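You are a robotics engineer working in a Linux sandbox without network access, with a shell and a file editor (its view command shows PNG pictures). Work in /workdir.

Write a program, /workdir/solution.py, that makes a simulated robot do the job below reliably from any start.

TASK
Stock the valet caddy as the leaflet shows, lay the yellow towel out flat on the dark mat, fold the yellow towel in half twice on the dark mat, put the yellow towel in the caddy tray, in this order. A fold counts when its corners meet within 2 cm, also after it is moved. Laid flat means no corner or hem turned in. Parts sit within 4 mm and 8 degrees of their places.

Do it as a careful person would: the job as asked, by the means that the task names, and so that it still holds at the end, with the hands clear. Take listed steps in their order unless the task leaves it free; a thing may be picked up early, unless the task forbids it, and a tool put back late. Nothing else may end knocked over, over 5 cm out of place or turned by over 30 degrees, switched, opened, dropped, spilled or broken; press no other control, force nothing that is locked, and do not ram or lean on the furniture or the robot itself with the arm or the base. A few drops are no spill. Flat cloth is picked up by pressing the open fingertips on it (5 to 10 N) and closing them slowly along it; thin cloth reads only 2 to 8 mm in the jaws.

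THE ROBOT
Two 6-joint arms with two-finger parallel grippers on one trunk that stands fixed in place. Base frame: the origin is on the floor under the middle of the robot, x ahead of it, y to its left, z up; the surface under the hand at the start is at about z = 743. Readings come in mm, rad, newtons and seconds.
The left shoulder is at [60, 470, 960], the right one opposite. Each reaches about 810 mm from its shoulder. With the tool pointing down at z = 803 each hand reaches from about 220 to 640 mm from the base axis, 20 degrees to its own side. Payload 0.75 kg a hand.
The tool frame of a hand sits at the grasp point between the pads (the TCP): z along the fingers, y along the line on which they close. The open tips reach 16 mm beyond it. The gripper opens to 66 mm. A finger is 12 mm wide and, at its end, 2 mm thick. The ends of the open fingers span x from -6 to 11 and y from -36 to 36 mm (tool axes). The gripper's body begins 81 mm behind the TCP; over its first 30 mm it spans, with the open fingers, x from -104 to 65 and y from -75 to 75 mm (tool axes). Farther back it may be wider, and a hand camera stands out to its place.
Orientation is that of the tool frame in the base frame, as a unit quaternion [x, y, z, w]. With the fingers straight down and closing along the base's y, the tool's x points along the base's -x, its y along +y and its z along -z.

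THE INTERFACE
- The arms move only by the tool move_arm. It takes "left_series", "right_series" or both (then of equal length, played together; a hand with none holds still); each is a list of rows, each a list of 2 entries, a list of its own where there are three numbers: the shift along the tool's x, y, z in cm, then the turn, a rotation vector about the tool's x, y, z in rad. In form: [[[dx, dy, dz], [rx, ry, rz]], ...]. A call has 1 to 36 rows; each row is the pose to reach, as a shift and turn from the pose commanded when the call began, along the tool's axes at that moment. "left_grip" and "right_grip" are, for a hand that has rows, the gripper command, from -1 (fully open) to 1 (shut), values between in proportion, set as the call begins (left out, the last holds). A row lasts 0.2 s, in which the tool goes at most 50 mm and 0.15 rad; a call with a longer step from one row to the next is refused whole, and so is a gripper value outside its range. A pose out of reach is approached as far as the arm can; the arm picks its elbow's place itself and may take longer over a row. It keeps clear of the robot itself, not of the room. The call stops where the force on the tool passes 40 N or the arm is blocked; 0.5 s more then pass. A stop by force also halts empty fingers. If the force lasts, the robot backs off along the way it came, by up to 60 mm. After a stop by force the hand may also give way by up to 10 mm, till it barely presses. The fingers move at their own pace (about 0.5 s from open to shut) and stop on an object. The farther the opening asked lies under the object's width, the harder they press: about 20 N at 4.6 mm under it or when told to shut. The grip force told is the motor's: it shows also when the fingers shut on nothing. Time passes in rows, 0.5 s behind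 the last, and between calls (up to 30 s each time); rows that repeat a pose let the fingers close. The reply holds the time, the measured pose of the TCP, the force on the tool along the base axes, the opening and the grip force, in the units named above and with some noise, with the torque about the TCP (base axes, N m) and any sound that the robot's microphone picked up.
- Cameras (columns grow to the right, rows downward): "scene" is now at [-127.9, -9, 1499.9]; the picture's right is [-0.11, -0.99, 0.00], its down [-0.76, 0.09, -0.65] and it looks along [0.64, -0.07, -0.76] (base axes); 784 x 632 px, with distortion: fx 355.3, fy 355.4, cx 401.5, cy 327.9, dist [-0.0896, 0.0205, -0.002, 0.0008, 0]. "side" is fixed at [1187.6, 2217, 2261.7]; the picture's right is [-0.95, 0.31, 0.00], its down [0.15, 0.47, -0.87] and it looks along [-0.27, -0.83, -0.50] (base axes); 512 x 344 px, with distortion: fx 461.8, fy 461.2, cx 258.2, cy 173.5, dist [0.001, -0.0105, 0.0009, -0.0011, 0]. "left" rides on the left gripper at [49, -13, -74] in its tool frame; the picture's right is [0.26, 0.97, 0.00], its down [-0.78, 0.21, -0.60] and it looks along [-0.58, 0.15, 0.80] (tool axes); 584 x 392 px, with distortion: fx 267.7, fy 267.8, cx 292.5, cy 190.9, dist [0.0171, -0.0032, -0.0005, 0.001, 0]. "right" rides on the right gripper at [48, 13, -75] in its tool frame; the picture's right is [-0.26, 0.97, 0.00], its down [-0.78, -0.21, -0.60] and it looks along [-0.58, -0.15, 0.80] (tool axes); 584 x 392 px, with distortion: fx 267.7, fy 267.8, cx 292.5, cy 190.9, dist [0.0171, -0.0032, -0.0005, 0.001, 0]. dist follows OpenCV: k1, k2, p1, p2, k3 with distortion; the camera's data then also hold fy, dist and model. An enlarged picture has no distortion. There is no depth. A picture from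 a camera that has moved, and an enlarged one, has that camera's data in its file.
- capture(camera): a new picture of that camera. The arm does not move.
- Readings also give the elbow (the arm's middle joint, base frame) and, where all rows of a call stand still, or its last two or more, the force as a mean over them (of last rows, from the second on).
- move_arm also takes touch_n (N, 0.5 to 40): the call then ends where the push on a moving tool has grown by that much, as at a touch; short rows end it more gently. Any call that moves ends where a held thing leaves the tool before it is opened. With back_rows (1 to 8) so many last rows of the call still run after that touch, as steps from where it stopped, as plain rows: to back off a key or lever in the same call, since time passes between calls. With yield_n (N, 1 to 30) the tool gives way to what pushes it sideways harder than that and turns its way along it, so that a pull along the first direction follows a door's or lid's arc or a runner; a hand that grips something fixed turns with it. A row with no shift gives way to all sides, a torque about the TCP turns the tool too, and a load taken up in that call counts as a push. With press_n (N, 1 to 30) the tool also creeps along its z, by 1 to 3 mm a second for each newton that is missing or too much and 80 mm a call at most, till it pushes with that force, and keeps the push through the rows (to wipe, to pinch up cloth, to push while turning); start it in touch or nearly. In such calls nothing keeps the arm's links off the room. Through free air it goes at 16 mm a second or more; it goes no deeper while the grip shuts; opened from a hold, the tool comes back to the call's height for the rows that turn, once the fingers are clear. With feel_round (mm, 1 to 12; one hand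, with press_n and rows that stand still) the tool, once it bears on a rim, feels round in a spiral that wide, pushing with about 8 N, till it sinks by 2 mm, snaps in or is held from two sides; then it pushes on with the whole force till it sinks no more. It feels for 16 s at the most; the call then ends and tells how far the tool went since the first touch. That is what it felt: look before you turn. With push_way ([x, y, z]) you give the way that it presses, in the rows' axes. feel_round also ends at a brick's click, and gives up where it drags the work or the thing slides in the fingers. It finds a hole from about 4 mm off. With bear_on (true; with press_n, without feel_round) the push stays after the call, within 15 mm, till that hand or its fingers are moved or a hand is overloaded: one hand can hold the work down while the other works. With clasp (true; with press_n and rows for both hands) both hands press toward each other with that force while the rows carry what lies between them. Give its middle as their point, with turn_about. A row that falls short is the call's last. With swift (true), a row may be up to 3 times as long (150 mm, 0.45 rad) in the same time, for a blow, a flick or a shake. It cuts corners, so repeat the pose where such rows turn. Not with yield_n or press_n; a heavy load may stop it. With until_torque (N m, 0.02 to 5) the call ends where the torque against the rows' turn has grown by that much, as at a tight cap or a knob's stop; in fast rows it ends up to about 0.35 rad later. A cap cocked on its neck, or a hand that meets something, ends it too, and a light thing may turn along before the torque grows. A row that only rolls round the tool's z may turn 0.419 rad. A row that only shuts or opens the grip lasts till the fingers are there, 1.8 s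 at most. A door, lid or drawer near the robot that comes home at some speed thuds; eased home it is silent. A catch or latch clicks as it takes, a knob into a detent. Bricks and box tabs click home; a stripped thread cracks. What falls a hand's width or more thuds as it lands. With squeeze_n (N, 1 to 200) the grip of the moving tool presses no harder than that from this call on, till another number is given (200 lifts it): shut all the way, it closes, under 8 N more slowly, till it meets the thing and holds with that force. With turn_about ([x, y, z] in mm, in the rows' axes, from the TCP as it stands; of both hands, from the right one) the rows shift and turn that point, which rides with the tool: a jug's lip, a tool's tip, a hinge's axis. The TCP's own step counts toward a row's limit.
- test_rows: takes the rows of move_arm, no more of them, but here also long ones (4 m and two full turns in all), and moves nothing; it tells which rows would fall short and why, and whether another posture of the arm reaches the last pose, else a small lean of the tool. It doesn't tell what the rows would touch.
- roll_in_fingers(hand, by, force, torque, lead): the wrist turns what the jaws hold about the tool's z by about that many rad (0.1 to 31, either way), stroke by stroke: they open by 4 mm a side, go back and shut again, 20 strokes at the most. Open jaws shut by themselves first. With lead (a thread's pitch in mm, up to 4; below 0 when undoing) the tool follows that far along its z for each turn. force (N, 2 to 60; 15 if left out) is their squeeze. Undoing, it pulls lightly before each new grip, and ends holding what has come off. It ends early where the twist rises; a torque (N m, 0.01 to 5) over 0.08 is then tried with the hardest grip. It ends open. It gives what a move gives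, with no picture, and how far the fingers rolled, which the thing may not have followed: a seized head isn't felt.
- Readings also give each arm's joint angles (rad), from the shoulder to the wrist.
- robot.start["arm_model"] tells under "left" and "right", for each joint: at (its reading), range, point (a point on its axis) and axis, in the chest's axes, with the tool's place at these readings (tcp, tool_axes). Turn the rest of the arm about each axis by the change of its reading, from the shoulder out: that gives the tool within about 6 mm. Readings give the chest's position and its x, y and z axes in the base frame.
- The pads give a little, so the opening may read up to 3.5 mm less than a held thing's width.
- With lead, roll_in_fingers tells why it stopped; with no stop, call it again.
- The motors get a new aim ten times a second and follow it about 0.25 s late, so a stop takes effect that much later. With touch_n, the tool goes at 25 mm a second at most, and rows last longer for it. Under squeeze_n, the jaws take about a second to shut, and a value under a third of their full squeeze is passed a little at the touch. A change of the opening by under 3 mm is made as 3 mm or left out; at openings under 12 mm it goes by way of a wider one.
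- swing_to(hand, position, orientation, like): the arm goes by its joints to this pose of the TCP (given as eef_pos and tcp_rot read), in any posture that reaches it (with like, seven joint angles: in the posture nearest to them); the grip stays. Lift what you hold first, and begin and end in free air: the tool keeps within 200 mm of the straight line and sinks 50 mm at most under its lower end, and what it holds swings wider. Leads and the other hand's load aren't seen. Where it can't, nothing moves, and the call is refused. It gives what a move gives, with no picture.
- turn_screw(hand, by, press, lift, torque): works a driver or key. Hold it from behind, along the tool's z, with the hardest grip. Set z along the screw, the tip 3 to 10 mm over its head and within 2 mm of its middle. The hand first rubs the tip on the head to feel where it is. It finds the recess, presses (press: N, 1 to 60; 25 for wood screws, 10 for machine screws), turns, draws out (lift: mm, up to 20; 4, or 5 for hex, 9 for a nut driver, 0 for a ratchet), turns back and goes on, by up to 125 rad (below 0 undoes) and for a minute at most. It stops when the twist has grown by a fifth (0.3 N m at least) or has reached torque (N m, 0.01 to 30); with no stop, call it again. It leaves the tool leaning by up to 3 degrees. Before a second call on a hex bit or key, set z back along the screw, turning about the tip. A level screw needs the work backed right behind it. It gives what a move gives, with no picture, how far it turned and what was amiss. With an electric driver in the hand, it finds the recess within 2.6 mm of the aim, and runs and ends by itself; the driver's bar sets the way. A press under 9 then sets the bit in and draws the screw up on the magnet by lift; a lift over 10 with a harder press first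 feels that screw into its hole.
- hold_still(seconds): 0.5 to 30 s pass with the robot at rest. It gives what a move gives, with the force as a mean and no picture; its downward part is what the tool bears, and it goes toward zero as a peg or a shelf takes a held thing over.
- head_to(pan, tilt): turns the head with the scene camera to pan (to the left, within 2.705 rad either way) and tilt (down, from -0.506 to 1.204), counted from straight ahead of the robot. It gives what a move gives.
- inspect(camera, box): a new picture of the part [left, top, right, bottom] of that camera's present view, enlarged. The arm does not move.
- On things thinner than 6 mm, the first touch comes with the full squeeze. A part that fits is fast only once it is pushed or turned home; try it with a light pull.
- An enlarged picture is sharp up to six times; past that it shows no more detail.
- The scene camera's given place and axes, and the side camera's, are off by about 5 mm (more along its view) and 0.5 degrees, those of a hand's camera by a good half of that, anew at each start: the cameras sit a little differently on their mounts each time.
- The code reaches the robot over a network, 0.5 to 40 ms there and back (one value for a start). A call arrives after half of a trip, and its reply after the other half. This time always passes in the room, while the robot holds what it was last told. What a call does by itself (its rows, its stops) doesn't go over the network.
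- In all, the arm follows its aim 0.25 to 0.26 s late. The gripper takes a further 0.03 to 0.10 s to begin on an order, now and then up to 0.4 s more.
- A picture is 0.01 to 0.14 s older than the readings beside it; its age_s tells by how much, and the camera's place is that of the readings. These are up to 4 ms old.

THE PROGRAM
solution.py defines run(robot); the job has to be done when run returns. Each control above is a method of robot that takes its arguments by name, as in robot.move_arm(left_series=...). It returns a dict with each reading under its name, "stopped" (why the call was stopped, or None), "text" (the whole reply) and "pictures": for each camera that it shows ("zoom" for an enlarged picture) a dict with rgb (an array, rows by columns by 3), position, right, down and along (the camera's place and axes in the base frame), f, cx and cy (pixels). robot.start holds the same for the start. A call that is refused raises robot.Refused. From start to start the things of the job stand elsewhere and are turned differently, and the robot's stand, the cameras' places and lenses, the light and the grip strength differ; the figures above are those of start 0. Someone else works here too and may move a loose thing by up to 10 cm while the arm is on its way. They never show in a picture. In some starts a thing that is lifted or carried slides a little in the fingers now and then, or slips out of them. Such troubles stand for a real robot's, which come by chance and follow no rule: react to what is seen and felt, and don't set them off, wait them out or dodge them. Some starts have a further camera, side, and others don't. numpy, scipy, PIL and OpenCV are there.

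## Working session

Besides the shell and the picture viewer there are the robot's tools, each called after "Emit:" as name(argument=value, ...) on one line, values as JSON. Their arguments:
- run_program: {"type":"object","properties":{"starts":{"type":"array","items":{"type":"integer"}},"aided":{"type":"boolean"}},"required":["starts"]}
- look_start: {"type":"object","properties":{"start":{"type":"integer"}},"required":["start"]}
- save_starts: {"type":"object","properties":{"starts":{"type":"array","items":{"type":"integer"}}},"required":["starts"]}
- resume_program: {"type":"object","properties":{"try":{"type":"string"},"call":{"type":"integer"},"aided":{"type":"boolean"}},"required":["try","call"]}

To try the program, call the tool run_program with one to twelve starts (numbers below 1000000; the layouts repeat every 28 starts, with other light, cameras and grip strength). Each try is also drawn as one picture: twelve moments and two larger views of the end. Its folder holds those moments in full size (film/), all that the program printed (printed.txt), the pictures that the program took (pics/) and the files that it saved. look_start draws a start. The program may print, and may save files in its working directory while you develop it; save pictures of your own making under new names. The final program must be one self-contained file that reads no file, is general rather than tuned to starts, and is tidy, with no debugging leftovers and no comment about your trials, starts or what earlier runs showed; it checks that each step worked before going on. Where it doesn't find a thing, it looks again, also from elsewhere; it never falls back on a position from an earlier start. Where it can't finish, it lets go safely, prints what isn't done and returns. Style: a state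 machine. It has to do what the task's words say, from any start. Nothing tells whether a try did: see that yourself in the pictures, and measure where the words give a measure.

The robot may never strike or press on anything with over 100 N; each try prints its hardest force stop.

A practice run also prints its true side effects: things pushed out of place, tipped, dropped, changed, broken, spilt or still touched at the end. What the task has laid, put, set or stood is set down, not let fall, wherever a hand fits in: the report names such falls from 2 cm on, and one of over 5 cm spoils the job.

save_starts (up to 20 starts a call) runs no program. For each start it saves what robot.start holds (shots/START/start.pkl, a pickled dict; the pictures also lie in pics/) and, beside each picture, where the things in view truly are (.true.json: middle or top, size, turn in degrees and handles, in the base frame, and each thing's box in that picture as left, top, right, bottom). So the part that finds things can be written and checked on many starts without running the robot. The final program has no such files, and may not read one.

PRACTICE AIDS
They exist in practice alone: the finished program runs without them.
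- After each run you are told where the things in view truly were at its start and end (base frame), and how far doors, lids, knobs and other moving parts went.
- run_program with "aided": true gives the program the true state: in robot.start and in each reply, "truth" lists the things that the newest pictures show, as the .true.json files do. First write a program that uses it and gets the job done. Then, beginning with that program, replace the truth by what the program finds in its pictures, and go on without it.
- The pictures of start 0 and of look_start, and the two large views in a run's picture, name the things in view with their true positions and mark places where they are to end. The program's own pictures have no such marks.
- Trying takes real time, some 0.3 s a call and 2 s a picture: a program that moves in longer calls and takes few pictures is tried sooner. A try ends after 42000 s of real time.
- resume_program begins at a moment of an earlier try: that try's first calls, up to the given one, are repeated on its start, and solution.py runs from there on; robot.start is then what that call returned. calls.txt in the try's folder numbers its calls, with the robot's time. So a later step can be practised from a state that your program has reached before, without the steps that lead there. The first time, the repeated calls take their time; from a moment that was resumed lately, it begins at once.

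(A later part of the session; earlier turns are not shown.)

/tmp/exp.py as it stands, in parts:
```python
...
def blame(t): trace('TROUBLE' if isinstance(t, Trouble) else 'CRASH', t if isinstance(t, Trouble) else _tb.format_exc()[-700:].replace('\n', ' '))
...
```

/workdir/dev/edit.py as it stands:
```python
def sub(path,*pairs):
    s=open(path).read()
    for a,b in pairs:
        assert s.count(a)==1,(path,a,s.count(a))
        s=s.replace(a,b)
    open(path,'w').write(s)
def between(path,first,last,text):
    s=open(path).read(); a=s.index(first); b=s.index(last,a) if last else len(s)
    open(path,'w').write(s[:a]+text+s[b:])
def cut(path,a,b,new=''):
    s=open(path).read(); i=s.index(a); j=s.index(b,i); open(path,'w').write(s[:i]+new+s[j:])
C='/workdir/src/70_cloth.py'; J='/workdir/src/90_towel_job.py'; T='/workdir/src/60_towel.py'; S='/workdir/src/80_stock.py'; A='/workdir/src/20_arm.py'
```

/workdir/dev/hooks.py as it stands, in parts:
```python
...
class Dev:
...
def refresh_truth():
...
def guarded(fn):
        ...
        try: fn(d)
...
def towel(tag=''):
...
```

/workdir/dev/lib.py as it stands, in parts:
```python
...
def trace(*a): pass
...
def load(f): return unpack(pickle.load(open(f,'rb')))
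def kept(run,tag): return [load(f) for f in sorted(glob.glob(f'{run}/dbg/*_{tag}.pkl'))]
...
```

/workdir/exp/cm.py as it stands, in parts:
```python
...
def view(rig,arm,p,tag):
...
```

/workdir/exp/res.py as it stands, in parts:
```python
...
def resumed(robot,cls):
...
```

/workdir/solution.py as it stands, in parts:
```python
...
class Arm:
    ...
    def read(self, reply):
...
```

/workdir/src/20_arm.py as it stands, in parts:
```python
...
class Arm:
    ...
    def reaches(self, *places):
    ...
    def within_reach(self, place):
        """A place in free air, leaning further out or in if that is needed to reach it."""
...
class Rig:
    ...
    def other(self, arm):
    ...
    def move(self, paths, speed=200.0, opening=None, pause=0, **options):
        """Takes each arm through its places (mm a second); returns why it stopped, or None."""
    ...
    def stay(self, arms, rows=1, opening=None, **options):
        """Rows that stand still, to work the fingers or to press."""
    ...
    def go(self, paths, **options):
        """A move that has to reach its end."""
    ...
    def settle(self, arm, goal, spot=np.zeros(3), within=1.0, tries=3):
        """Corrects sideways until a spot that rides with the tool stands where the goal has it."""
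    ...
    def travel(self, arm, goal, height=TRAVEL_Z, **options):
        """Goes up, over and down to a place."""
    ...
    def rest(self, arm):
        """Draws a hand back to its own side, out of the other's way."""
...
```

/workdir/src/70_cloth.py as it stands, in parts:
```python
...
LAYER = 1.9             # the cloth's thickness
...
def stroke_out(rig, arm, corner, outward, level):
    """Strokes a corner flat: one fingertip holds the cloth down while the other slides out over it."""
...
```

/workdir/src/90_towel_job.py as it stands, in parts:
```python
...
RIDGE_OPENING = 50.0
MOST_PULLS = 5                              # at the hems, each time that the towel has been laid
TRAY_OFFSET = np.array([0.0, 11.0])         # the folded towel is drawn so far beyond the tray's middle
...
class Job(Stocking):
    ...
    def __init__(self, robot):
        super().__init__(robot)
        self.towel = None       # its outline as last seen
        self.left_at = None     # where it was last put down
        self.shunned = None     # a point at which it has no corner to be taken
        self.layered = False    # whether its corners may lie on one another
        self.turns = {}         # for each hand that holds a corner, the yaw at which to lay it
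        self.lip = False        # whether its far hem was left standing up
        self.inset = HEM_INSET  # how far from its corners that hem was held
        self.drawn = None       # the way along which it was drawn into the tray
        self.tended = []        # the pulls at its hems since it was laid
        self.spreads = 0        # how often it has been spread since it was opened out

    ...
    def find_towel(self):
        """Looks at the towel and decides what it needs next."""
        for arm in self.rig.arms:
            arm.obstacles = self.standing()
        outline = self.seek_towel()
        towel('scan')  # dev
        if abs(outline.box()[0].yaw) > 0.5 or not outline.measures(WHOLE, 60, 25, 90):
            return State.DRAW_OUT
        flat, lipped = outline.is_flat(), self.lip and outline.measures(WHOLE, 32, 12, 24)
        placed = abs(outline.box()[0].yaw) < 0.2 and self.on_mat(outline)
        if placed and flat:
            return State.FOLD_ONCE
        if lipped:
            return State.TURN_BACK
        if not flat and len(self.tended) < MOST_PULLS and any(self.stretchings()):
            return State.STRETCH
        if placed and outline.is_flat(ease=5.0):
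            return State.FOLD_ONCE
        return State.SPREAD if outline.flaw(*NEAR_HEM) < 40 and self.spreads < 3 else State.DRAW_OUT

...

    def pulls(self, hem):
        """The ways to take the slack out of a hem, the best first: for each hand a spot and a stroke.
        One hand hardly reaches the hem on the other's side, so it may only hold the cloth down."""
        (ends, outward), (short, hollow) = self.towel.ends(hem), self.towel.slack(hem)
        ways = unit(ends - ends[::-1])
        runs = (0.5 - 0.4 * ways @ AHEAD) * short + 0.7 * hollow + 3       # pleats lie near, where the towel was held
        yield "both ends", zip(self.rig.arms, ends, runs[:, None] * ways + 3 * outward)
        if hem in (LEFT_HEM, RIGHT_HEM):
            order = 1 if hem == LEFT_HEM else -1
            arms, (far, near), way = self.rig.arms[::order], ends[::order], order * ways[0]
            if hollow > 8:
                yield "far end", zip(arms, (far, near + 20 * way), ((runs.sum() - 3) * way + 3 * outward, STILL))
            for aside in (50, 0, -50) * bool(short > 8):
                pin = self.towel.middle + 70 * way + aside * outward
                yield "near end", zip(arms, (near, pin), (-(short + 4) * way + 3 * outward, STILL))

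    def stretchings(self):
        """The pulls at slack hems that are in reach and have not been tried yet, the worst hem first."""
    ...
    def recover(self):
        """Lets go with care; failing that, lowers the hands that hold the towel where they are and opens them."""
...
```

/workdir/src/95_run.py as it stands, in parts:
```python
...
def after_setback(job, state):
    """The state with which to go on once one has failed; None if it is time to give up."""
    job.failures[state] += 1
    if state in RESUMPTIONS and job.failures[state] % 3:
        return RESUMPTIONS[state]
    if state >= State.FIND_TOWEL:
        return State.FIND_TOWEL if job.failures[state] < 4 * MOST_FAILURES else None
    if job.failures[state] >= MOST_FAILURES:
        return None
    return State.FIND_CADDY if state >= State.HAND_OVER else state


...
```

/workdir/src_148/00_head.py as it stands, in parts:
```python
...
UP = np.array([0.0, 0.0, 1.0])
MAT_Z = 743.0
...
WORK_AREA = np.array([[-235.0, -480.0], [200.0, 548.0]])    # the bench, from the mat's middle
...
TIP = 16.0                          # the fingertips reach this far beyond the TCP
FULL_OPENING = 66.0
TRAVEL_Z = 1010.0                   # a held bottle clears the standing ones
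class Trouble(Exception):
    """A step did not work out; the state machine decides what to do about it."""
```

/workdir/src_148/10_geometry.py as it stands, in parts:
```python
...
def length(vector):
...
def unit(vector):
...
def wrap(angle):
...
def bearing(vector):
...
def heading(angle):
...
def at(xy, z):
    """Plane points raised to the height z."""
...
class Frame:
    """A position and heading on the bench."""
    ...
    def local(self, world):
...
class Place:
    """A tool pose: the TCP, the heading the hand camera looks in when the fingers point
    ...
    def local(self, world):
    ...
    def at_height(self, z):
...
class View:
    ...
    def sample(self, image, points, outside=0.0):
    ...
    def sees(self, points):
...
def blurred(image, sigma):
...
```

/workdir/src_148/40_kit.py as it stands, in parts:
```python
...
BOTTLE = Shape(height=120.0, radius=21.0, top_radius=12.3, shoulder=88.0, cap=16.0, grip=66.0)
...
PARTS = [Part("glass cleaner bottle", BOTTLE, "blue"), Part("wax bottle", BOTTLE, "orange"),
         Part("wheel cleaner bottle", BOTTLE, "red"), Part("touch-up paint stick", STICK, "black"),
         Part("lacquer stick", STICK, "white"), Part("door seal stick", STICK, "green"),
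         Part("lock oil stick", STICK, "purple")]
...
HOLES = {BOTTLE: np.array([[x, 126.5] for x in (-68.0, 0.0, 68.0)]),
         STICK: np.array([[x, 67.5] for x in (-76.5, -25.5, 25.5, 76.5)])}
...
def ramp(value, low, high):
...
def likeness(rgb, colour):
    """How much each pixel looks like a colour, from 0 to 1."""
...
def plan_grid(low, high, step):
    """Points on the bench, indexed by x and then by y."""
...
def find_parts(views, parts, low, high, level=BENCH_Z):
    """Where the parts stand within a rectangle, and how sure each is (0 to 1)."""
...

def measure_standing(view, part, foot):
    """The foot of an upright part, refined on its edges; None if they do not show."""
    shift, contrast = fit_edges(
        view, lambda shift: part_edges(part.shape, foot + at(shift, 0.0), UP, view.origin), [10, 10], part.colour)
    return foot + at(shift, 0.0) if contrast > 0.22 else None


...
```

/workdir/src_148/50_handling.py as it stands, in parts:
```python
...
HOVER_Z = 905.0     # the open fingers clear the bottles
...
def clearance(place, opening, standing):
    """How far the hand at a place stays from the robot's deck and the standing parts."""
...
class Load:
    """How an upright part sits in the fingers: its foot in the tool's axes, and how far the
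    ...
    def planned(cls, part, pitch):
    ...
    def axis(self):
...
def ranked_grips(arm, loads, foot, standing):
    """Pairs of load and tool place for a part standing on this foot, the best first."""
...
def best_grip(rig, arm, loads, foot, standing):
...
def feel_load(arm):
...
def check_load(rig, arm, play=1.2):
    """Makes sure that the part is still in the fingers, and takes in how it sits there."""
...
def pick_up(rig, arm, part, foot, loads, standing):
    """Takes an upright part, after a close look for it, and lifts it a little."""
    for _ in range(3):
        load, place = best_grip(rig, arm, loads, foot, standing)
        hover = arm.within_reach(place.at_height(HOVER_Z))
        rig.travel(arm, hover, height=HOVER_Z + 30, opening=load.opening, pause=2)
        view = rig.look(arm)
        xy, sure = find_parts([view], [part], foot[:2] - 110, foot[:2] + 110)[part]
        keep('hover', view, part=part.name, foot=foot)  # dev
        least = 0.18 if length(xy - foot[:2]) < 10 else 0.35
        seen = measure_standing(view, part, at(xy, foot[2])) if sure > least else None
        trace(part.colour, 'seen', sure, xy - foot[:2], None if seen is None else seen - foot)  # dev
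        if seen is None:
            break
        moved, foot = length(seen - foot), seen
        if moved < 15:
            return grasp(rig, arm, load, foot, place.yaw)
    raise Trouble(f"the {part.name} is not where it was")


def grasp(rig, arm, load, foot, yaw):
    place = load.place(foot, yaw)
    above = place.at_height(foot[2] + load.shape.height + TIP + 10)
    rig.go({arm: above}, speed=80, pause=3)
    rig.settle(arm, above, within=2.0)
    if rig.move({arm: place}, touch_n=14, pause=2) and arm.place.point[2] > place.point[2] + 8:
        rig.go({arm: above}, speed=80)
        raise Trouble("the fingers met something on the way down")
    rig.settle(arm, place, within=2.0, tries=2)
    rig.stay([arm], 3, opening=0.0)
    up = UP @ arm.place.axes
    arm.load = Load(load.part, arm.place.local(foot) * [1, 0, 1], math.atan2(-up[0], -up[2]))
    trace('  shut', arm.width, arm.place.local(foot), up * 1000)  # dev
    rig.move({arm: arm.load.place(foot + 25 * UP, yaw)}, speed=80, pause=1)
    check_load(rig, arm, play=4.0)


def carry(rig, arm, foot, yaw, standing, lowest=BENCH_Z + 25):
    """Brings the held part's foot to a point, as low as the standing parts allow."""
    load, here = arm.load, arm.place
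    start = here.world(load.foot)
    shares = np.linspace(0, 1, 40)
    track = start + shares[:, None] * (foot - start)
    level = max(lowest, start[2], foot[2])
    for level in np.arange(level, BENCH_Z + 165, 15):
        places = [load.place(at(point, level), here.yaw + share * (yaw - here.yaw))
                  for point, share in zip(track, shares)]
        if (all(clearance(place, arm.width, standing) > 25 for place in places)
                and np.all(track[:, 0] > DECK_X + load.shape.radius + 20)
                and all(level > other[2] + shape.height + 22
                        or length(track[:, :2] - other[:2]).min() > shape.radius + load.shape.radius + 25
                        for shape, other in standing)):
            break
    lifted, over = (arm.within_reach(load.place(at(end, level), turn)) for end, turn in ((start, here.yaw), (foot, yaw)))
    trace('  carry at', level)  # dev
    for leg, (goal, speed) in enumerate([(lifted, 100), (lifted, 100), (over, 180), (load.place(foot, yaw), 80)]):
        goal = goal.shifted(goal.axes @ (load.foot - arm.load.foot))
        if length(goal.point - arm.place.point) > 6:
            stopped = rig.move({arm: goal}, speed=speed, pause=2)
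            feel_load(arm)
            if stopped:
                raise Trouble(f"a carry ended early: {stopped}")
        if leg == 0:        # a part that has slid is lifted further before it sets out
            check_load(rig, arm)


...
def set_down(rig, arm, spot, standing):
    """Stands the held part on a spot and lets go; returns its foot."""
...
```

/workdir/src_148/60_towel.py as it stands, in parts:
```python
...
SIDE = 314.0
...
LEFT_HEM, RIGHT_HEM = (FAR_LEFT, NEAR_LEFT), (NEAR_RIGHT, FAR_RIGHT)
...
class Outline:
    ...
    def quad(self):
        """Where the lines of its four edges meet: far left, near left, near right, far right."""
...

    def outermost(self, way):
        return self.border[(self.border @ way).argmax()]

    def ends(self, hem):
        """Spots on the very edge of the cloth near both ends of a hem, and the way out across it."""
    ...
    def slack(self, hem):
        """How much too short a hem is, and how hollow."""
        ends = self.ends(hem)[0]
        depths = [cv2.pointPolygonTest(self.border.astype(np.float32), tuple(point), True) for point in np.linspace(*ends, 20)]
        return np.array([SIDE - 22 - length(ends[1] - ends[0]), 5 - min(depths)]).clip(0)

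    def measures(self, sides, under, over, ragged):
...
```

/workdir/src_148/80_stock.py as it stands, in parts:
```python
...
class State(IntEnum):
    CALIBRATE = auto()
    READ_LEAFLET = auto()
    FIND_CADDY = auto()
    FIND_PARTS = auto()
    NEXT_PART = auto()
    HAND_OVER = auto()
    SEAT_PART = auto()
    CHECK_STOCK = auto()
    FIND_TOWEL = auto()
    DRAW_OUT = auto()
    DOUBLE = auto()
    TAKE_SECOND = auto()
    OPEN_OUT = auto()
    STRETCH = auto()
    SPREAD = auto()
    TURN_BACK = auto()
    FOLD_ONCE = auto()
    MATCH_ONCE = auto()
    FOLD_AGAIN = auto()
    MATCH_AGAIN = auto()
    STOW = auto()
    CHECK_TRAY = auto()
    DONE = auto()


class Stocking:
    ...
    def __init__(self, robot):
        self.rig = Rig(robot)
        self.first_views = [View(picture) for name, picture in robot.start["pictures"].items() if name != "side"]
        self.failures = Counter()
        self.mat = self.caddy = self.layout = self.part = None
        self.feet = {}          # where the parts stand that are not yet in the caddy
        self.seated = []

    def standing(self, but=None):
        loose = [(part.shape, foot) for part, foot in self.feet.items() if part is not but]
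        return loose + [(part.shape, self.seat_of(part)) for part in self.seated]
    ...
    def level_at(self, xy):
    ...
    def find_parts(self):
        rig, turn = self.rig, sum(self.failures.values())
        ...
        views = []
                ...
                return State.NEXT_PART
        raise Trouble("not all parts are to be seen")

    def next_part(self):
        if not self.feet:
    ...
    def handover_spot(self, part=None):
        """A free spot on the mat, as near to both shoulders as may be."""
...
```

```bash
cd /workdir; cat > /tmp/e2.py <<'EOF'
import sys; sys.path.insert(0,'dev')
from edit import *
sub(S,("""    STRETCH = auto()
""","""    STROKE = auto()
    STRETCH = auto()
"""))
sub(T,("""    def outermost(self, way):
""","""    def blunt_corners(self):
        \"\"\"The numbers of the corners that are turned in.\"\"\"
        return [number for number, corner in enumerate(self.quad()) if self.depth(corner) < -11]

    def depth(self, point):
        return cv2.pointPolygonTest(self.border.astype(np.float32), tuple(point), True)

    def outermost(self, way):
"""),
("""        depths = [cv2.pointPolygonTest(self.border.astype(np.float32), tuple(point), True) for point in np.linspace(*ends, 20)]
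        return np.array([SIDE - 22 - length(ends[1] - ends[0]), 5 - min(depths)]).clip(0)
""","""        return np.array([SIDE - 22 - length(ends[1] - ends[0]), 5 - min(map(self.depth, np.linspace(*ends, 20)))]).clip(0)
"""))
sub(J,("""        if not flat and len(self.tended) < MOST_PULLS and any(self.stretchings()):
""","""        if not flat and set(outline.blunt_corners()) - set(self.tended):
            return State.STROKE
        if not flat and len(self.tended) < MOST_PULLS and any(self.stretchings()):
"""),
("""    def pulls(self, hem):
""","""    def stroke(self):
        \"\"\"Strokes out a corner that is turned in.\"\"\"
        number = min(set(self.towel.blunt_corners()) - set(self.tended))
        arm = self.rig.left if number in LEFT_HEM else self.rig.right
        corner, outwards = self.towel.corner(number)
        self.tended.append(number)
        trace('HEM stroke', number, self.towel.depth(corner))  # dev
        self.rig.rest(self.rig.other(arm))
        stroke_out(self.rig, arm, corner, unit(outwards.sum(0)), self.level_at(corner) + LAYER)
        return State.FIND_TOWEL

    def pulls(self, hem):
"""),
("MOST_PULLS = 5                              # at the hems, each time that the towel has been laid","MOST_PULLS = 6                              # at corners and hems, each time that the towel has been laid"),
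("# the pulls at its hems since it was laid","# the strokes and pulls at it since it was laid"))
EOF
python3 /tmp/e2.py; cat exp/z3.py; cat dev/b.sh; cat exp/full.py; cat dev/mkres.py; cat dev/lib.py | head -60
```

```text
def main(robot):
    job=resumed(robot,Job); T=refresh_truth(); trace(T['glass cleaner bottle']); print(T['glass cleaner bottle'])
run=guarded(main)
#!/bin/bash
# b.sh exp1 exp2 ... : concatenates experiments and builds
cd /workdir; rm -f /tmp/exp.py; for f in "$@"; do cat exp/$f.py >> /tmp/exp.py; done; python3 dev/build.py /tmp/exp.py
LAY={0: (0, [484, -532], 0.47), 1: (0, [439, -522], 0.7), 2: (0, [498, -536], -0.02), 3: (0, [388, -419], -1.68), 4: (0, [420, -564], -0.82), 5: (0, [531, -583], -0.54), 6: (0, [467, -399], -1.2), 7: (0, [491, -479], -1.45), 8: (0, [418, -484], 0.28), 9: (0, [474, -373], -0.98), 10: (0, [502, -479], -2.95), 11: (0, [420, -424], 0.03), 12: (0, [402, -473], -0.68), 13: (0, [350, -482], 0.1), 14: (0, [414, -460], -1.27), 15: (0, [440, -464], 1.19), 16: (0, [397, -395], 0.12), 17: (0, [453, -480], -1.75), 18: (0, [405, -509], 0.28), 19: (0, [394, -407], 1.54), 20: (0, [442, -457], -1.68), 21: (0, [417, -451], -1.52), 22: (0, [368, -381], 1.68), 23: (0, [476, -385], 0.35), 24: (0, [471, -518], -1.26), 25: (0, [513, -365], -0.21), 26: (0, [473, -358], 2.88), 27: (0, [501, -549], 0.45)}
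def LAYOUT(job): return min(LAY, key=lambda n: length(job.caddy.origin - LAY[n][1]) + 100 * abs(wrap(job.caddy.yaw - LAY[n][2])))
def VARIANT(job): return LAYOUT(job)
BUDGET = 2600
def watch(job, state):
    if _time.time() - Dev.cur.t0 > BUDGET - {State.DRAW_OUT:900,State.SPREAD:500,State.FOLD_ONCE:300,State.FOLD_AGAIN:300}.get(state,0) and state < State.STOW: raise Over
    trace('==', state.name)
    if job.caddy: save_job(job)
def blame(t): trace('TROUBLE' if isinstance(t, Trouble) else 'CRASH', t if isinstance(t, Trouble) else _tb.format_exc()[-700:].replace('\n', ' '))
_ct = Job.check_tray
def check_tray(job):
    _ct(job); trace('== DONE'); snap('done', at(job.left_at, 760.), (130, 130, 20)); return State.DONE
Job.check_tray = check_tray
_run = run
def main(robot):
    Dev.jaws = False
    with suppress(Over): _run(robot)
run=guarded(main)
"""mkres.py run:call ... -> exp/res.py, the calibration that resumed experiments need"""
from lib import *
import base64
out=[]
for a in sys.argv[1:]:
    run,call=a.split(':'); r='/workdir/runs/'+run; d=pickle.load(open(r+'/job.pkl','rb'))
    off=d.get('first',0)
    rep=[c[3] for c in calls(r) if c[0]+off<=int(call) and 'left_eef_pos' in c[3]][-1]
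    st={k:d['start'][k] for k in ('arm_model','chest position')}
    out.append(dict(key=np.r_[rep['left_eef_pos'],rep['right_eef_pos']],start=st,arms=d['arms'],mat=d['mat'],caddy=d['caddy'],call=int(call),name=a))
open('/workdir/exp/res.py','w').write('''
import base64 as _b
_RES=_pickle.loads(_b.b64decode(%r))
def resumed(robot,cls):
    s=robot.start; d=min(_RES,key=lambda d:length(d['key']-np.r_[s['left_eef_pos'],s['right_eef_pos']]))
    robot.start={**s,**d['start'],'pictures':{n:robot.capture(camera=n)['pictures'][n] for n in ('left','right')}}
    job=cls(robot); Dev.first=d['call']; job.resume_name=d['name']; trace('RESUMED',d['name'])
    for a,c in zip(job.rig.arms,d['arms']): a.offsets,a.mount,a.gains=c['offsets'],c['mount'],c['gains']
    job.mat=Frame(*d['mat']); job.caddy=Frame(*d['caddy']); save_job(job)
    return job
'''%base64.b64encode(pickle.dumps(out)))
"""offline access to the program's code and to kept data"""
import glob,pickle,sys,os,json
import numpy as np, cv2
sys.path.insert(0,'/workdir/dev')
from common import truth,start,loadpic,grid
np.set_printoptions(linewidth=200,suppress=True,precision=2)
def trace(*a): pass
def keep(*a,**k): pass
for _f in sorted(glob.glob('/workdir/src/*.py')): exec(compile(open(_f).read(),_f,'exec'),globals())
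def unpack(o):
    if isinstance(o,tuple) and len(o)==2 and isinstance(o[0],str):
        if o[0]=='View':
            v=View.__new__(View); v.__dict__.update(o[1]); v.rgb=cv2.imdecode(v.rgb,1); v.free=cv2.imdecode(v.free,0)>0; return v
        if o[0] in('Frame','Place'): return globals()[o[0]](**o[1])
    if isinstance(o,list): return [unpack(x) for x in o]
    if isinstance(o,dict): return {k:unpack(x) for k,x in o.items()}
    return o
def load(f): return unpack(pickle.load(open(f,'rb')))
def kept(run,tag): return [load(f) for f in sorted(glob.glob(f'{run}/dbg/*_{tag}.pkl'))]
def calls(run):
    out=[]; f=open(run+'/calls.pkl','rb')
    while True:
        try: out.append(pickle.load(f))
        except Exception: return out
def runs(n): return sorted(glob.glob(f'/workdir/runs/{n:03d}_*'),key=lambda r:int(r.split('start')[-1].split('_')[0]) if r.split('start')[-1].split('_')[0].isdigit() else 0)
class FakeRobot:
    def __init__(s,st): s.start=st
```

```bash
cd /workdir/dev; cat > t20.py <<'EOF'
from lib import *
import time
r='/workdir/runs/146_start485'
its=kept(r,'items'); print([len(v) for v in its])
d=pickle.load(open(r+'/job.pkl','rb')); mat=Frame(*d['mat'])
low,high=mat.origin+WORK_AREA; print(low,high)
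part=PARTS[2]; ims=[]
for views in its[0:4]:
    shape, step = part.shape, 2.0
    grid_ = plan_grid(low, high, step)
    points = at(grid_, MAT_Z + shape.radius)
    weights = [view.sees(points) * ramp(-unit(points - view.origin)[..., 2], 0.6, 0.85) for view in views]
    body, cap = (sum(weight * view.sample(likeness(view.rgb, colour), points) for view, weight in zip(views, weights)) / (sum(weights) + 0.1)
                 for colour in (part.colour, "white"))
    ims.append((np.dstack([body,cap,cap*0+0.2*(sum(weights)>0.3)])*255).astype(np.uint8)[::-1,::-1])
    print({p.colour:(xy,round(s,2)) for p,(xy,s) in find_parts(views,[part],low,high).items()})
cv2.imwrite('/workdir/view/a.png',np.vstack([np.hstack(ims[:2]),np.hstack(ims[2:])])[...,::-1])
EOF
python3 t20.py; grep -n "WORK_AREA\|DECK_\|TIP =\|TRAVEL_Z =\|FULL_OPENING =" ../src/00_head.py ../src/30_calibration.py
```

```text
[3, 3, 3, 3, 3, 3, 3, 3, 3, 3, 3, 3, 3, 3, 3, 3, 3, 3, 3, 3, 3, 3, 3, 3, 3]
[ 195.76 -443.01] [630.76 584.99]
../src/00_head.py:22:WORK_AREA = np.array([[-235.0, -480.0], [200.0, 548.0]])    # the bench, from the mat's middle
../src/00_head.py:23:DECK_X, DECK_Z = 170.0, 835.0       # front edge and top of the robot's own deck
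../src/00_head.py:24:TIP = 16.0                          # the fingertips reach this far beyond the TCP
../src/00_head.py:25:FULL_OPENING = 66.0
../src/00_head.py:26:TRAVEL_Z = 1010.0                   # a held bottle clears the standing ones
../src/30_calibration.py:40:    for axis, (low, high) in enumerate([(DECK_X + 130, 700), (-350, 350)]):Traceback (most recent call last):
  File "/workdir/dev/t20.py", line 12, in <module>
    weights = [view.sees(points) * ramp(-unit(points - view.origin)[..., 2], 0.6, 0.85) for view in views]
               ^^^^^^^^^
AttributeError: 'str' object has no attribute 'sees'
```

View /workdir/view/a.png

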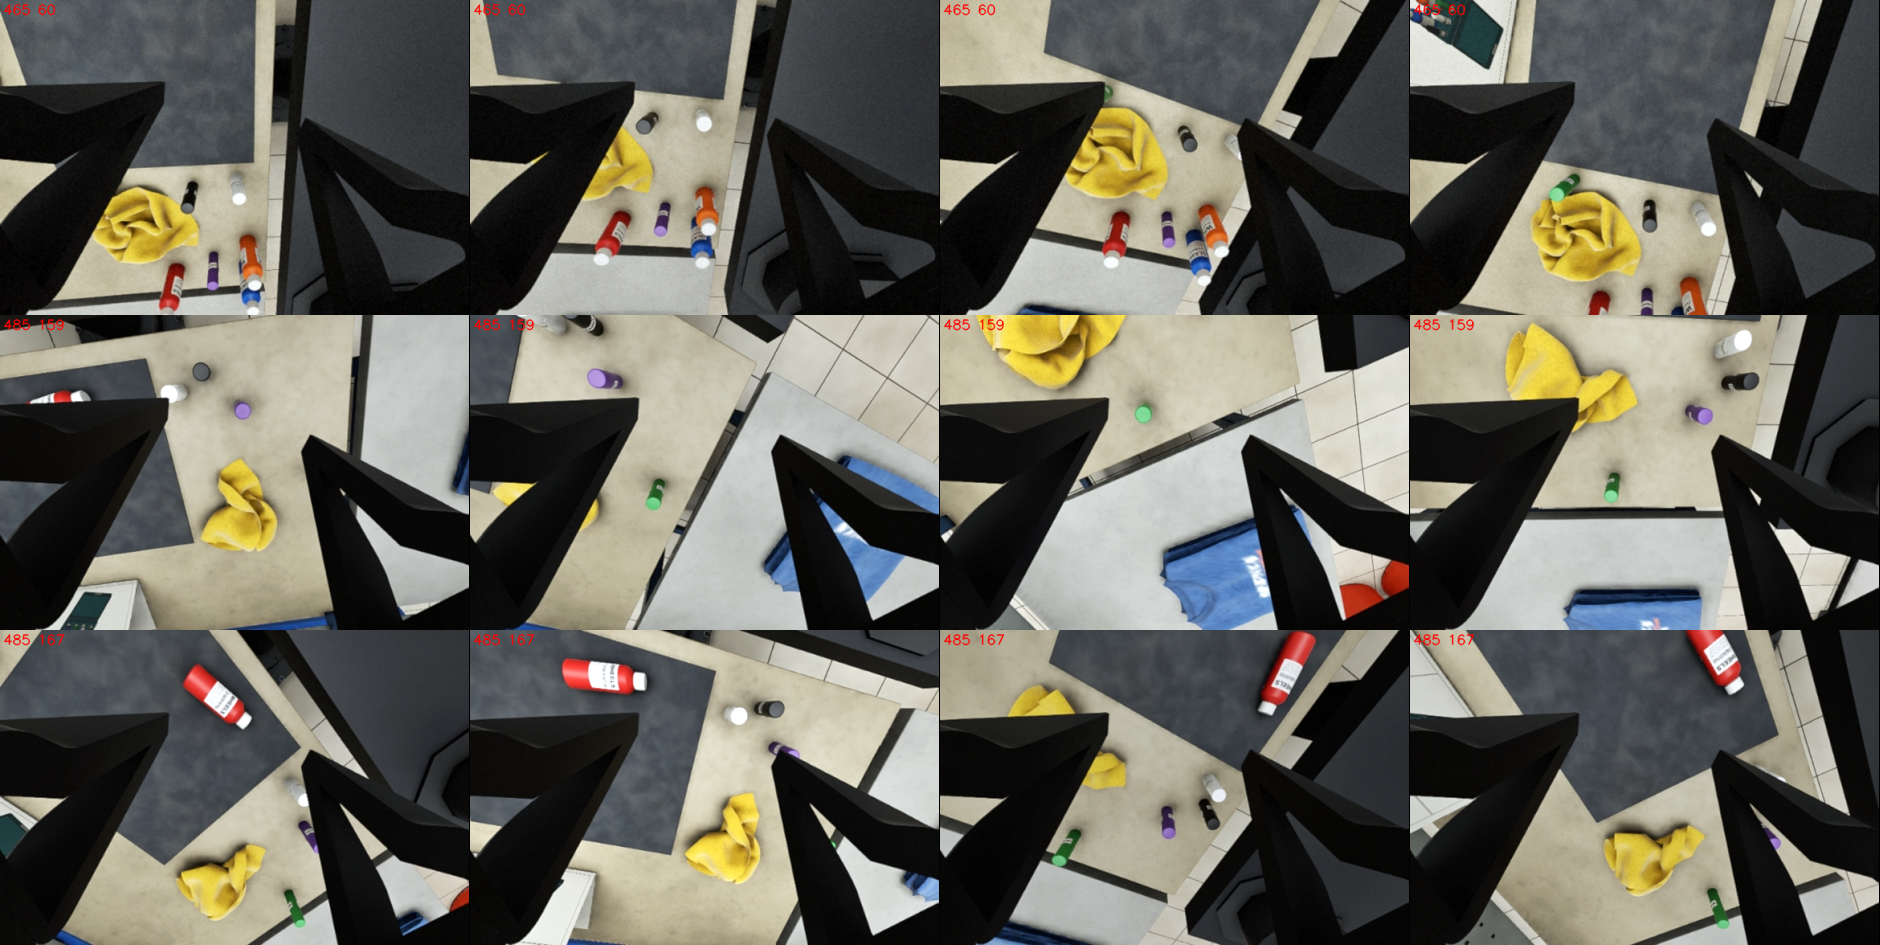

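```bash
cd /workdir; cat > /tmp/e3.py <<'EOF'
import sys; sys.path.insert(0,'dev')
from edit import *
K='/workdir/src/40_kit.py'; H='/workdir/src/50_handling.py'
sub(K,("""def measure_standing(view, part, foot):
""",'''def find_lying(views, part, low, high):
    """The frame, from its foot toward its cap, of a bottle that lies on its side within a rectangle;
    None if it does not show."""
    shape, grid = part.shape, plan_grid(low, high, 2.0)
    points = at(grid, MAT_Z + shape.radius)
    weights = [view.sees(points) * ramp(-unit(points - view.origin)[..., 2], 0.6, 0.85) for view in views]
    body, white = (sum(weight * view.sample(likeness(view.rgb, colour), points) for view, weight in zip(views, weights))
                   / (sum(weights) + 0.1) for colour in (part.colour, "white"))
    densest = grid.reshape(-1, 2)[blurred(body, 8.0).argmax()]
    spots = np.vstack([densest, grid[(body > 0.5) & (length(grid - densest) < 100)]])
    middle, size, degrees = cv2.minAreaRect(spots.astype(np.float32))
    long = shape.height - shape.cap
    trace('lying', middle, size, degrees)  # dev
    if length(np.sort(size) - [2 * shape.radius, long]) > 16:
        return None
    yaws = math.radians(degrees + 90 * np.argmax(size)) + np.array([0, math.pi])
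    frames = [Frame(middle - long / 2 * heading(yaw), yaw) for yaw in yaws]
    return max(frames, key=lambda frame: white[length(frame.local(grid) - [long, 0]) < shape.cap].sum())


def measure_standing(view, part, foot):
'''))
sub(H,("""        if moved < 15:
            return grasp(rig, arm, load, foot, place.yaw)
""","""        if moved < 15:
            grasp(rig, arm, part, load.place(foot, place.yaw), foot, UP)
            rig.move({arm: arm.load.place(foot + 25 * UP, place.yaw)}, speed=80, pause=1)
            return check_load(rig, arm, play=4.0)
"""))
between(H,"def grasp(rig, arm, load, foot, yaw):","def carry(",'''def grasp(rig, arm, part, place, foot, axis):
    """Comes straight down to a place and shuts the fingers on the part with this foot and axis."""
    above = place.at_height(foot[2] + part.shape.height + TIP + 10)
    rig.go({arm: above}, speed=80, pause=3)
    rig.settle(arm, above, within=2.0)
    if rig.move({arm: place}, touch_n=14, pause=2) and arm.place.point[2] > place.point[2] + 8:
        rig.go({arm: above}, speed=80)
        raise Trouble("the fingers met something on the way down")
    rig.settle(arm, place, within=2.0, tries=2)
    rig.stay([arm], 3, opening=0.0)
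    up = axis @ arm.place.axes
    arm.load = Load(part, arm.place.local(foot) * [1, 0, 1], math.atan2(-up[0], -up[2]))
    trace('  shut', arm.width, arm.place.local(foot), up * 1000)  # dev


def lying_grips(rig, part, foot, way, spot, standing):
    """The hands and places at which a bottle that lies along a way can be taken to be stood on a spot.
    The more a hand leans toward the foot, the less it has to lean once the bottle is upright."""
    for tilt, sense, arm in itertools.product((0.7, 0.6, 0.5, 0.4, 0.3), (1, -1), rig.arms):
        load, azimuth = Load.planned(part, sense * (math.pi / 2 - tilt)), arm.azimuth(foot)
        place = Place(foot + at(part.shape.grip * way, 4.0), azimuth + wrap(bearing(sense * way) - azimuth), -tilt * way)
        if (load.pitch > -1.05 and clearance(place, FULL_OPENING, standing) > 5
                and arm.reaches(place, place.at_height(HOVER_Z)) and any(ranked_grips(arm, [load], spot, standing))):
            yield arm, place


def raise_lying(rig, arm, part, place, foot, way):
    """Takes a bottle that lies along a way and lifts it clear of the others, with the hand upright."""
    rig.travel(arm, place.at_height(HOVER_Z), height=HOVER_Z + 60, opening=FULL_OPENING)
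    grasp(rig, arm, part, place, foot, at(way, 0.0))
    upright = arm.within_reach(Place(at(place.point, TRAVEL_Z), place.yaw))
    rig.go({arm: [place.at_height(HOVER_Z), upright]}, speed=100)
    feel_load(arm)


''')
sub(S,("""    HAND_OVER = auto()
""","""    STAND_UP = auto()
    HAND_OVER = auto()
"""),
("""        self.seated = []

""","""        self.seated = []
        self.lying = None       # how a bottle lies that has fallen over

"""),
("""        raise Trouble("not all parts are to be seen")

""",'''        for self.part in (part for part in wanted if part.shape is BOTTLE and part not in self.feet):
            self.lying = find_lying(views, self.part, low, high)
            if self.lying:
                return State.STAND_UP
        raise Trouble("not all parts are to be seen")

    def stand_up(self):
        """Stands a bottle that has fallen over on the mat."""
        rig, part, standing, spot = self.rig, self.part, self.standing(), self.handover_spot(self.part)
        foot, way = at(self.lying.origin, self.level_at(self.lying.origin) + BOTTLE.radius), heading(self.lying.yaw)
        arm, place = next(lying_grips(rig, part, foot, way, spot, standing), (None, None))
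        if place is None:
            raise Trouble(f"the {part.name} lies out of reach")
        rig.rest(rig.other(arm))
        raise_lying(rig, arm, part, place, foot, way)
        yaw = best_grip(rig, arm, [arm.load], spot, standing)[1].yaw
        rig.go({arm: arm.within_reach(Place(at(spot, TRAVEL_Z), yaw))})
        self.feet[part] = set_down(rig, arm, spot, standing)
        return State.NEXT_PART

'''))
sub('/workdir/src/95_run.py',("state >= State.HAND_OVER","state >= State.STAND_UP"))
EOF
python3 /tmp/e3.py; cd dev; sed -n 1,80p dry2.py; cat > t20.py <<'EOF'
from lib import *
import time, lib
lib.trace=print
r='/workdir/runs/146_start485'
its=kept(r,'items'); print(its[0].keys())
d=pickle.load(open(r+'/job.pkl','rb')); mat=Frame(*d['mat'])
low,high=mat.origin+WORK_AREA; print(low,high)
for it in its[0:13:3]:
    views=[v for v in it.values() if isinstance(v,list)][0]
    for part in PARTS[:3]:
        t=time.time(); print(len(views),part.colour,find_lying(views,part,low,high),round(time.time()-t,1))
EOF
python3 t20.py
```

```text
"""dry2.py [-v] [-f] layouts.. : kinematic dry run of the towel states (-f: from the flat towel on)"""
from mock import *
import lib,traceback
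g=vars(lib); nop=lambda *a,**k:None
class Dev: pass
g.update(hanging=nop,Dev=Dev,sweep_truth=nop,towel=lambda *a:np.zeros((4,3)),scene=nop,jaws=nop,snap=nop,closeup=nop,fold_dist=lambda *a:np.zeros(6),refresh_truth=nop,trace=lambda *a:print(*a) if '-v' in sys.argv else print('q',a[1],round(a[2]),a[5],end=' ') if a[0]=='LAID' else print('H%d%d'%a[1]+a[2][0],end=' ') if a[0]=='HEM' else print('shy',a[1],end=' ') if a[0]=='shy' else print('s',end='') if a[0]=='smoothing' else print('B',end=' ') if a[0]=='VARIANT slack' else None,has_cloth=lambda *a:True)
def rect(c,w,h,a=0.): return Frame(np.array(c,float),a).world(np.array([[1,1],[-1,1],[-1,-1],[1,-1]])*[w/2,h/2])
_mc=lib.match_edges
def mc(rig,arm,c,o,l,ways,*a,**k):
    base=rig.polys[0]; look=rig.look; first=[]
    def lk(arm):
        first.append(arm.place.tip[:2]); rig.polys=[base,base+first[-1]-first[0]+np.array([11,-7])[:len(ways)]@ways]; return look(arm)
    rig.look=lk
    try: return _mc(rig,arm,c,o,l,ways,*a,**k)
    finally: rig.look=look; rig.polys=[base]
g['match_edges']=mc; g['VARIANT']=lambda j:1; g['LAX']=False
def dry(n):
    off=np.array(eval(os.environ.get('OFF','0,0')),float)
    job=make(n); rig=job.rig; L,R=rig.arms; job.locate_caddy=lambda *a:rig.rest(R)
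    te=job.take_end
    def take():
        o=te(); q=job.towel.quad(); rig.polys=[rect([max(428,job.mat.origin[0]-42)+25-80,q[:,1].mean()],160,163)]
        return o
    job.take_end=take
    st=State.FIND_TOWEL; c=job.mat.world([110,370]); rig.polys=[c+np.array([[-160,0],[-60,-100],[80,-70],[80,70],[-60,100]])]; seq=[]; leans={}
    spot=job.on_mat_near(EASY_REACH); spot2=spot.clip([0,-25],[413,25])
    if '-f' in sys.argv: rig.polys=[rect(spot2+off,320,320)]; job.left_at=spot2; job.towel=1; job.spreads=2
    try:
        while st is not State.DONE and len(seq)<60:
            rig.state=st.name; rig.taut=314-2*26+4; rig.maxlean=0
            if st is State.DOUBLE: h=L.place.tip[:2]; rig.polys=[h+np.array([[0,0],[-90,-290],[0,-390],[90,-290]])]; rig.taut=330
            if st is State.TAKE_SECOND: h=L.place.tip[:2]; rig.polys=[h+np.array([[0,0],[-195,-195],[0,-390]])]
            if st is State.OPEN_OUT: rig.polys=[rect(spot+off,298,298)]
            if st is State.SPREAD: rig.polys=[rect(spot2+off-[5,0],297,320)]
            if st is State.TURN_BACK: rig.polys=[rect(spot+off,320,320)]
            if st is State.MATCH_ONCE: rig.polys=[rect(job.left_at+[5,-11]+off/2,320,163)]
            if st is State.CHECK_TRAY: rig.polys=[rect(job.caddy.world(TRAY_MIDDLE),150,150,job.caddy.yaw)]
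            seq.append(st.name); was=st; st=getattr(job,st.name.lower())()

            if was.name in('FOLD_ONCE','FOLD_AGAIN'): leans[was.name[5]]=round(float(rig.maxlean),2)
        print(n,LAYOUTS[n][0],'ok',len(seq),spot,leans)
    except Exception as e:
        tb=traceback.extract_tb(sys.exc_info()[2]); print(n,LAYOUTS[n][0],seq[-1],repr(e)[:150],[(f.name,f.lineno) for f in tb[1:5]])
    for k,v in rig.worst.items():
        if v[0]<{'floor':10,'hands':5,'deck':5,'parts':12}[k[0]]: print('    ',k,v)
    sys.stdout.flush(); return job
if __name__=='__main__':
    for n in [int(a) for a in sys.argv[1:] if a.isdigit()]: dry(n)
dict_keys(['obj', 'truth', 'n'])
[ 195.76 -443.01] [630.76 584.99]
lying (312.7561340332031, 477.9878845214844) (14.0, 38.0) 90.0
4 blue None 0.1
lying (372.5193176269531, 306.07098388671875) (39.24745178222656, 54.002891540527344) 17.52556800842285
4 orange None 0.1
lying (331.71612548828125, 557.7078857421875) (33.599998474121094, 50.0) 36.869895935058594
4 red None 0.1
lying (545.3853759765625, -251.40542602539062) (45.15589904785156, 52.363895416259766) 57.9946174621582
12 blue None 0.3
lying (597.5208740234375, -322.07098388671875) (57.238407135009766, 64.99954986572266) 14.03624439239502
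12 orange None 0.3
lying (291.1828918457031, 66.28592681884766) (44.75395202636719, 106.90898895263672) 8.365885734558105
12 red Frame(origin=array([298.75,  14.84]), yaw=np.float64(1.71680857770856)) 0.3
lying (546.0009765625, -244.34413146972656) (67.77653503417969, 36.256805419921875) 30.068567276000977
12 blue None 0.3
lying (586.8857421875, -301.54266357421875) (60.42401123046875, 49.24903106689453) 8.530765533447266
12 orange None 0.3
lying (291.3361511230469, 65.92787170410156) (44.689144134521484, 107.76306915283203) 8.130102157592773
12 red Frame(origin=array([298.69,  14.45]), yaw=np.float64(1.7126933779683855)) 0.3
lying (533.55615234375, -275.412109375) (90.33712768554688, 41.143646240234375) 63.43495178222656
12 blue Frame(origin=array([ 510.3 , -321.92]), yaw=np.float64(1.1071487694436986)) 0.3
lying (600.3599243164062, -318.8988952636719) (60.21971893310547, 74.20623779296875) 29.05460548400879
12 orange None 0.3
lying (291.3197326660156, 66.65181732177734) (45.22698211669922, 109.71983337402344) 7.853312015533447
12 red Frame(origin=array([298.42,  15.14]), yaw=np.float64(1.7078624786523873)) 0.3
lying (556.2101440429688, -261.48779296875) (46.580810546875, 78.39718627929688) 62.10273361206055
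12 blue None 0.3
lying (594.0732421875, -330.1584777832031) (40.19708251953125, 72.0013656616211) 83.6598129272461
12 orange None 0.3
lying (291.149169921875, 65.4329605102539) (44.55276107788086, 108.41678619384766) 8.746161460876465
12 red Frame(origin=array([299.06,  14.04]), yaw=np.float64(1.7234456411982282)) 0.3
```

```bash
cd /workdir; python3 - <<'EOF'
import sys; sys.path.insert(0,'dev')
from edit import *
sub('/workdir/src/40_kit.py',("length(np.sort(size) - [2 * shape.radius, long]) > 16","length(np.sort(size) - 3 - [2 * shape.radius, long]) > 13"))
EOF
grep -n "leaflet\|==\|TROUBLE" runs/146_start485/log.txt | head -30; grep -n "^14[0-9]\b" runs/146_start485/calls.txt | cut -c1-120
cat > exp/z3.py <<'EOF'
def main(robot):
    job=resumed(robot,Job); Dev.jaws=False
    job.layout={p:HOLES[p.shape][i] for p,i in zip(PARTS,LAYOUT_IDX)}
    job.seated=PARTS[:2]; job.failures[State.SEAT_PART]=1; state=State.FIND_PARTS
    for _ in range(8):
        trace('==',state.name); trace(refresh_truth()['wheel cleaner bottle'])
        try: state=getattr(job,state.name.lower())()
        except Trouble as t: blame(t); job.recover(); break
        if len(job.seated)>2 or state is State.NEXT_PART: break
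    trace(refresh_truth()['wheel cleaner bottle'])
run=guarded(main)
EOF
```

```text
1:[0 0s 0r] == CALIBRATE
5:[36 64s 75r] == READ_LEAFLET
8:[39 68s 80r] leaflet -200 [-68.00,0.00,68.00,-76.50,-25.50,25.50,76.50]
9:[39 68s 80r] == FIND_CADDY
12:[44 78s 91r] == FIND_PARTS
15:[52 85s 100r] == NEXT_PART
17:[52 85s 100r] == HAND_OVER
30:[70 111s 130r] == SEAT_PART
50:[92 145s 170r] == NEXT_PART
52:[92 145s 170r] == HAND_OVER
65:[111 177s 209r] == SEAT_PART
85:[134 214s 256r] == NEXT_PART
87:[134 214s 256r] == HAND_OVER
99:[146 236s 282r] TROUBLE a part is not in the fingers
100:[146 236s 282r] == FIND_CADDY
104:[151 245s 292r] == FIND_PARTS
109:[176 282s 338r] == NEXT_PART
111:[176 282s 338r] == HAND_OVER
118:[183 299s 353r] TROUBLE a part is not in the fingers
119:[183 299s 353r] == FIND_CADDY
123:[188 307s 362r] == FIND_PARTS
128:[213 352s 415r] == NEXT_PART
130:[213 352s 415r] == HAND_OVER
134:[216 361s 423r] TROUBLE the wheel cleaner bottle is not where it was
135:[216 361s 423r] == FIND_CADDY
139:[221 370s 432r] == FIND_PARTS
144:[246 425s 488r] == NEXT_PART
146:[246 425s 488r] == SEAT_PART
154:[252 440s 501r] TROUBLE a part is not in the fingers
155:[252 440s 501r] == FIND_CADDY
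140:140 226.3 s move_arm
141:141 227.4 s move_arm
142:142 227.5 s capture
143:143 229.8 s move_arm
144:144 229.8 s capture
145:145 234.2 s move_arm
146:146 236.2 s move_arm
147:147 238.4 s move_arm
148:148 238.4 s capture
149:149 241.2 s move_arm
```

```bash
cd /workdir; grep " parts " runs/146_start485/log.txt | head -12 | cut -c1-260;  grep -h " parts " runs/148*/log.txt | cut -c1-130 | head -14
```

```text
[52 85s 100r] parts [blue,[311.8,471.0],0.78] [orange,[368.8,312.0],0.99] [red,[332.8,552.0],0.70] [black,[272.8,345.0],0.79] [white,[293.8,294.0],0.75] [green,[482.8,534.0],0.75] [purple,[332.8,396.0],0.78]
[159 254s 304r] parts [red,[254.8,138.0],0.15] [black,[269.8,345.0],0.85] [white,[293.8,294.0],0.70] [green,[482.8,534.0],0.75] [purple,[332.8,399.0],0.78]
[167 267s 320r] parts [red,[284.8,111.0],0.50] [black,[269.8,345.0],0.91] [white,[293.8,291.0],0.84] [green,[482.8,534.0],0.73] [purple,[335.8,396.0],0.78]
[176 282s 338r] parts [red,[284.8,111.0],0.50] [black,[269.8,345.0],0.91] [white,[293.8,291.0],0.84] [green,[482.8,534.0],0.73] [purple,[335.8,396.0],0.78]
[196 320s 377r] parts [red,[290.8,138.0],0.64] [black,[269.8,345.0],0.84] [white,[293.8,294.0],0.79] [green,[482.8,534.0],0.75] [purple,[332.8,396.0],0.77]
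[204 332s 392r] parts [red,[290.8,132.0],0.44] [black,[269.8,345.0],0.88] [white,[293.8,294.0],0.85] [green,[485.8,537.0],0.71] [purple,[332.8,396.0],0.77]
[213 352s 415r] parts [red,[317.8,39.0],0.47] [black,[269.8,345.0],0.88] [white,[293.8,294.0],0.85] [green,[485.8,537.0],0.71] [purple,[332.8,396.0],0.77]
[229 384s 447r] parts [red,[155.8,-483.0],0.00] [black,[272.8,345.0],0.86] [white,[293.8,294.0],0.82] [green,[482.8,534.0],0.75] [purple,[332.8,396.0],0.77]
[237 404s 467r] parts [red,[284.8,114.0],0.48] [black,[272.8,345.0],0.86] [white,[293.8,294.0],0.85] [green,[482.8,534.0],0.73] [purple,[335.8,396.0],0.77]
[246 425s 488r] parts [red,[308.8,36.0],0.42] [black,[272.8,345.0],0.86] [white,[293.8,294.0],0.84] [green,[482.8,534.0],0.73] [purple,[335.8,396.0],0.77]
[265 470s 531r] parts [red,[323.8,162.0],0.65] [black,[269.8,345.0],0.84] [white,[293.8,294.0],0.81] [green,[485.8,534.0],0.75] [purple,[335.8,396.0],0.78]
[273 487s 547r] parts [red,[284.8,96.0],0.52] [black,[269.8,345.0],0.86] [white,[293.8,294.0],0.84] [green,[485.8,537.0],0.71] [purple,[335.8,396.0],0.79]
[53 85s 99r] parts [blue,[355.4,439.7],0.94] [orange,[307.4,214.7],0.74] [red,[316.4,310.7],0.68] [black,[241.4,217.7],0.71] [whit
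[52 79s 89r] parts [blue,[224.3,268.2],0.64] [orange,[299.3,253.2],0.35] [red,[221.3,481.2],0.96] [black,[290.3,334.2],0.77] [whit
[60 89s 101r] parts [blue,[227.3,265.2],1.03] [orange,[311.3,253.2],1.07] [red,[221.3,481.2],0.96] [black,[290.3,331.2],0.83] [whi
[53 84s 92r] parts [blue,[328.9,300.2],0.96] [orange,[298.9,138.2],0.82] [red,[310.9,222.2],0.78] [black,[436.9,354.2],0.88] [whit
[52 85s 98r] parts [blue,[462.4,305.8],0.90] [orange,[321.4,341.8],0.90] [red,[354.4,182.8],0.79] [black,[390.4,263.8],0.69] [whit
[52 88s 101r] parts [blue,[481.6,391.6],0.93] [orange,[364.6,148.6],0.79] [red,[385.6,259.6],0.91] [black,[310.6,274.6],0.86] [whi
[52 84s 96r] parts [blue,[269.5,340.8],0.80] [orange,[332.5,235.8],0.23] [red,[401.5,445.8],0.86] [black,[236.5,400.8],0.80] [whit
[60 93s 108r] parts [blue,[269.5,340.8],0.97] [orange,[359.5,208.8],1.12] [red,[401.5,445.8],0.80] [black,[236.5,400.8],0.76] [whi
[383 565s 585r] parts [black,[206.5,247.8],0.25]
[391 581s 599r] parts [black,[206.5,202.8],0.21]
[400 596s 612r] parts [black,[320.5,-424.2],0.66]
[52 83s 97r] parts [blue,[492.8,421.3],1.00] [orange,[261.8,208.3],0.97] [red,[321.8,286.3],0.56] [black,[381.8,418.3],0.84] [whit
[196 302s 343r] parts [black,[381.8,418.3],0.84] [white,[345.8,175.3],0.73] [green,[252.8,397.3],0.74] [purple,[249.8,268.3],0.78]
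[204 318s 357r] parts [black,[381.8,418.3],0.84] [white,[342.8,172.3],0.77] [green,[252.8,397.3],0.74] [purple,[249.8,268.3],0.78]
```

```bash
cd /workdir; python3 - <<'EOF'
import sys; sys.path.insert(0,'dev')
from edit import *
between(S,"            if len(self.feet) == len(wanted) and (turn == 0","    def stand_up",'''            if len(self.feet) == len(wanted) and turn == 0:
                return State.NEXT_PART
        for part in wanted:
            self.lying = find_lying(views, part, low, high) if part.shape is BOTTLE and found[part][1] < 0.7 else None
            if self.lying:
                self.part = part
                self.feet.pop(part, None)
                return State.STAND_UP
        if len(self.feet) < len(wanted):
            raise Trouble("not all parts are to be seen")
        return State.NEXT_PART

''')
EOF
sed -i 's/LAYOUT_IDX/(0,1,2,0,1,2,3)/' exp/z3.py
cd dev; python3 mkres.py 146_start485:146; cd ..; dev/b.sh res full z3; python3 -c "import ast;ast.parse(open('solution.py').read())"
```

```text
(no output)
```

```bash
cd /workdir; ls runs | tail -3; ls runs | grep -i "resum\|from" | tail -3
```

```text
148_start525
148_start530
148_start531
```

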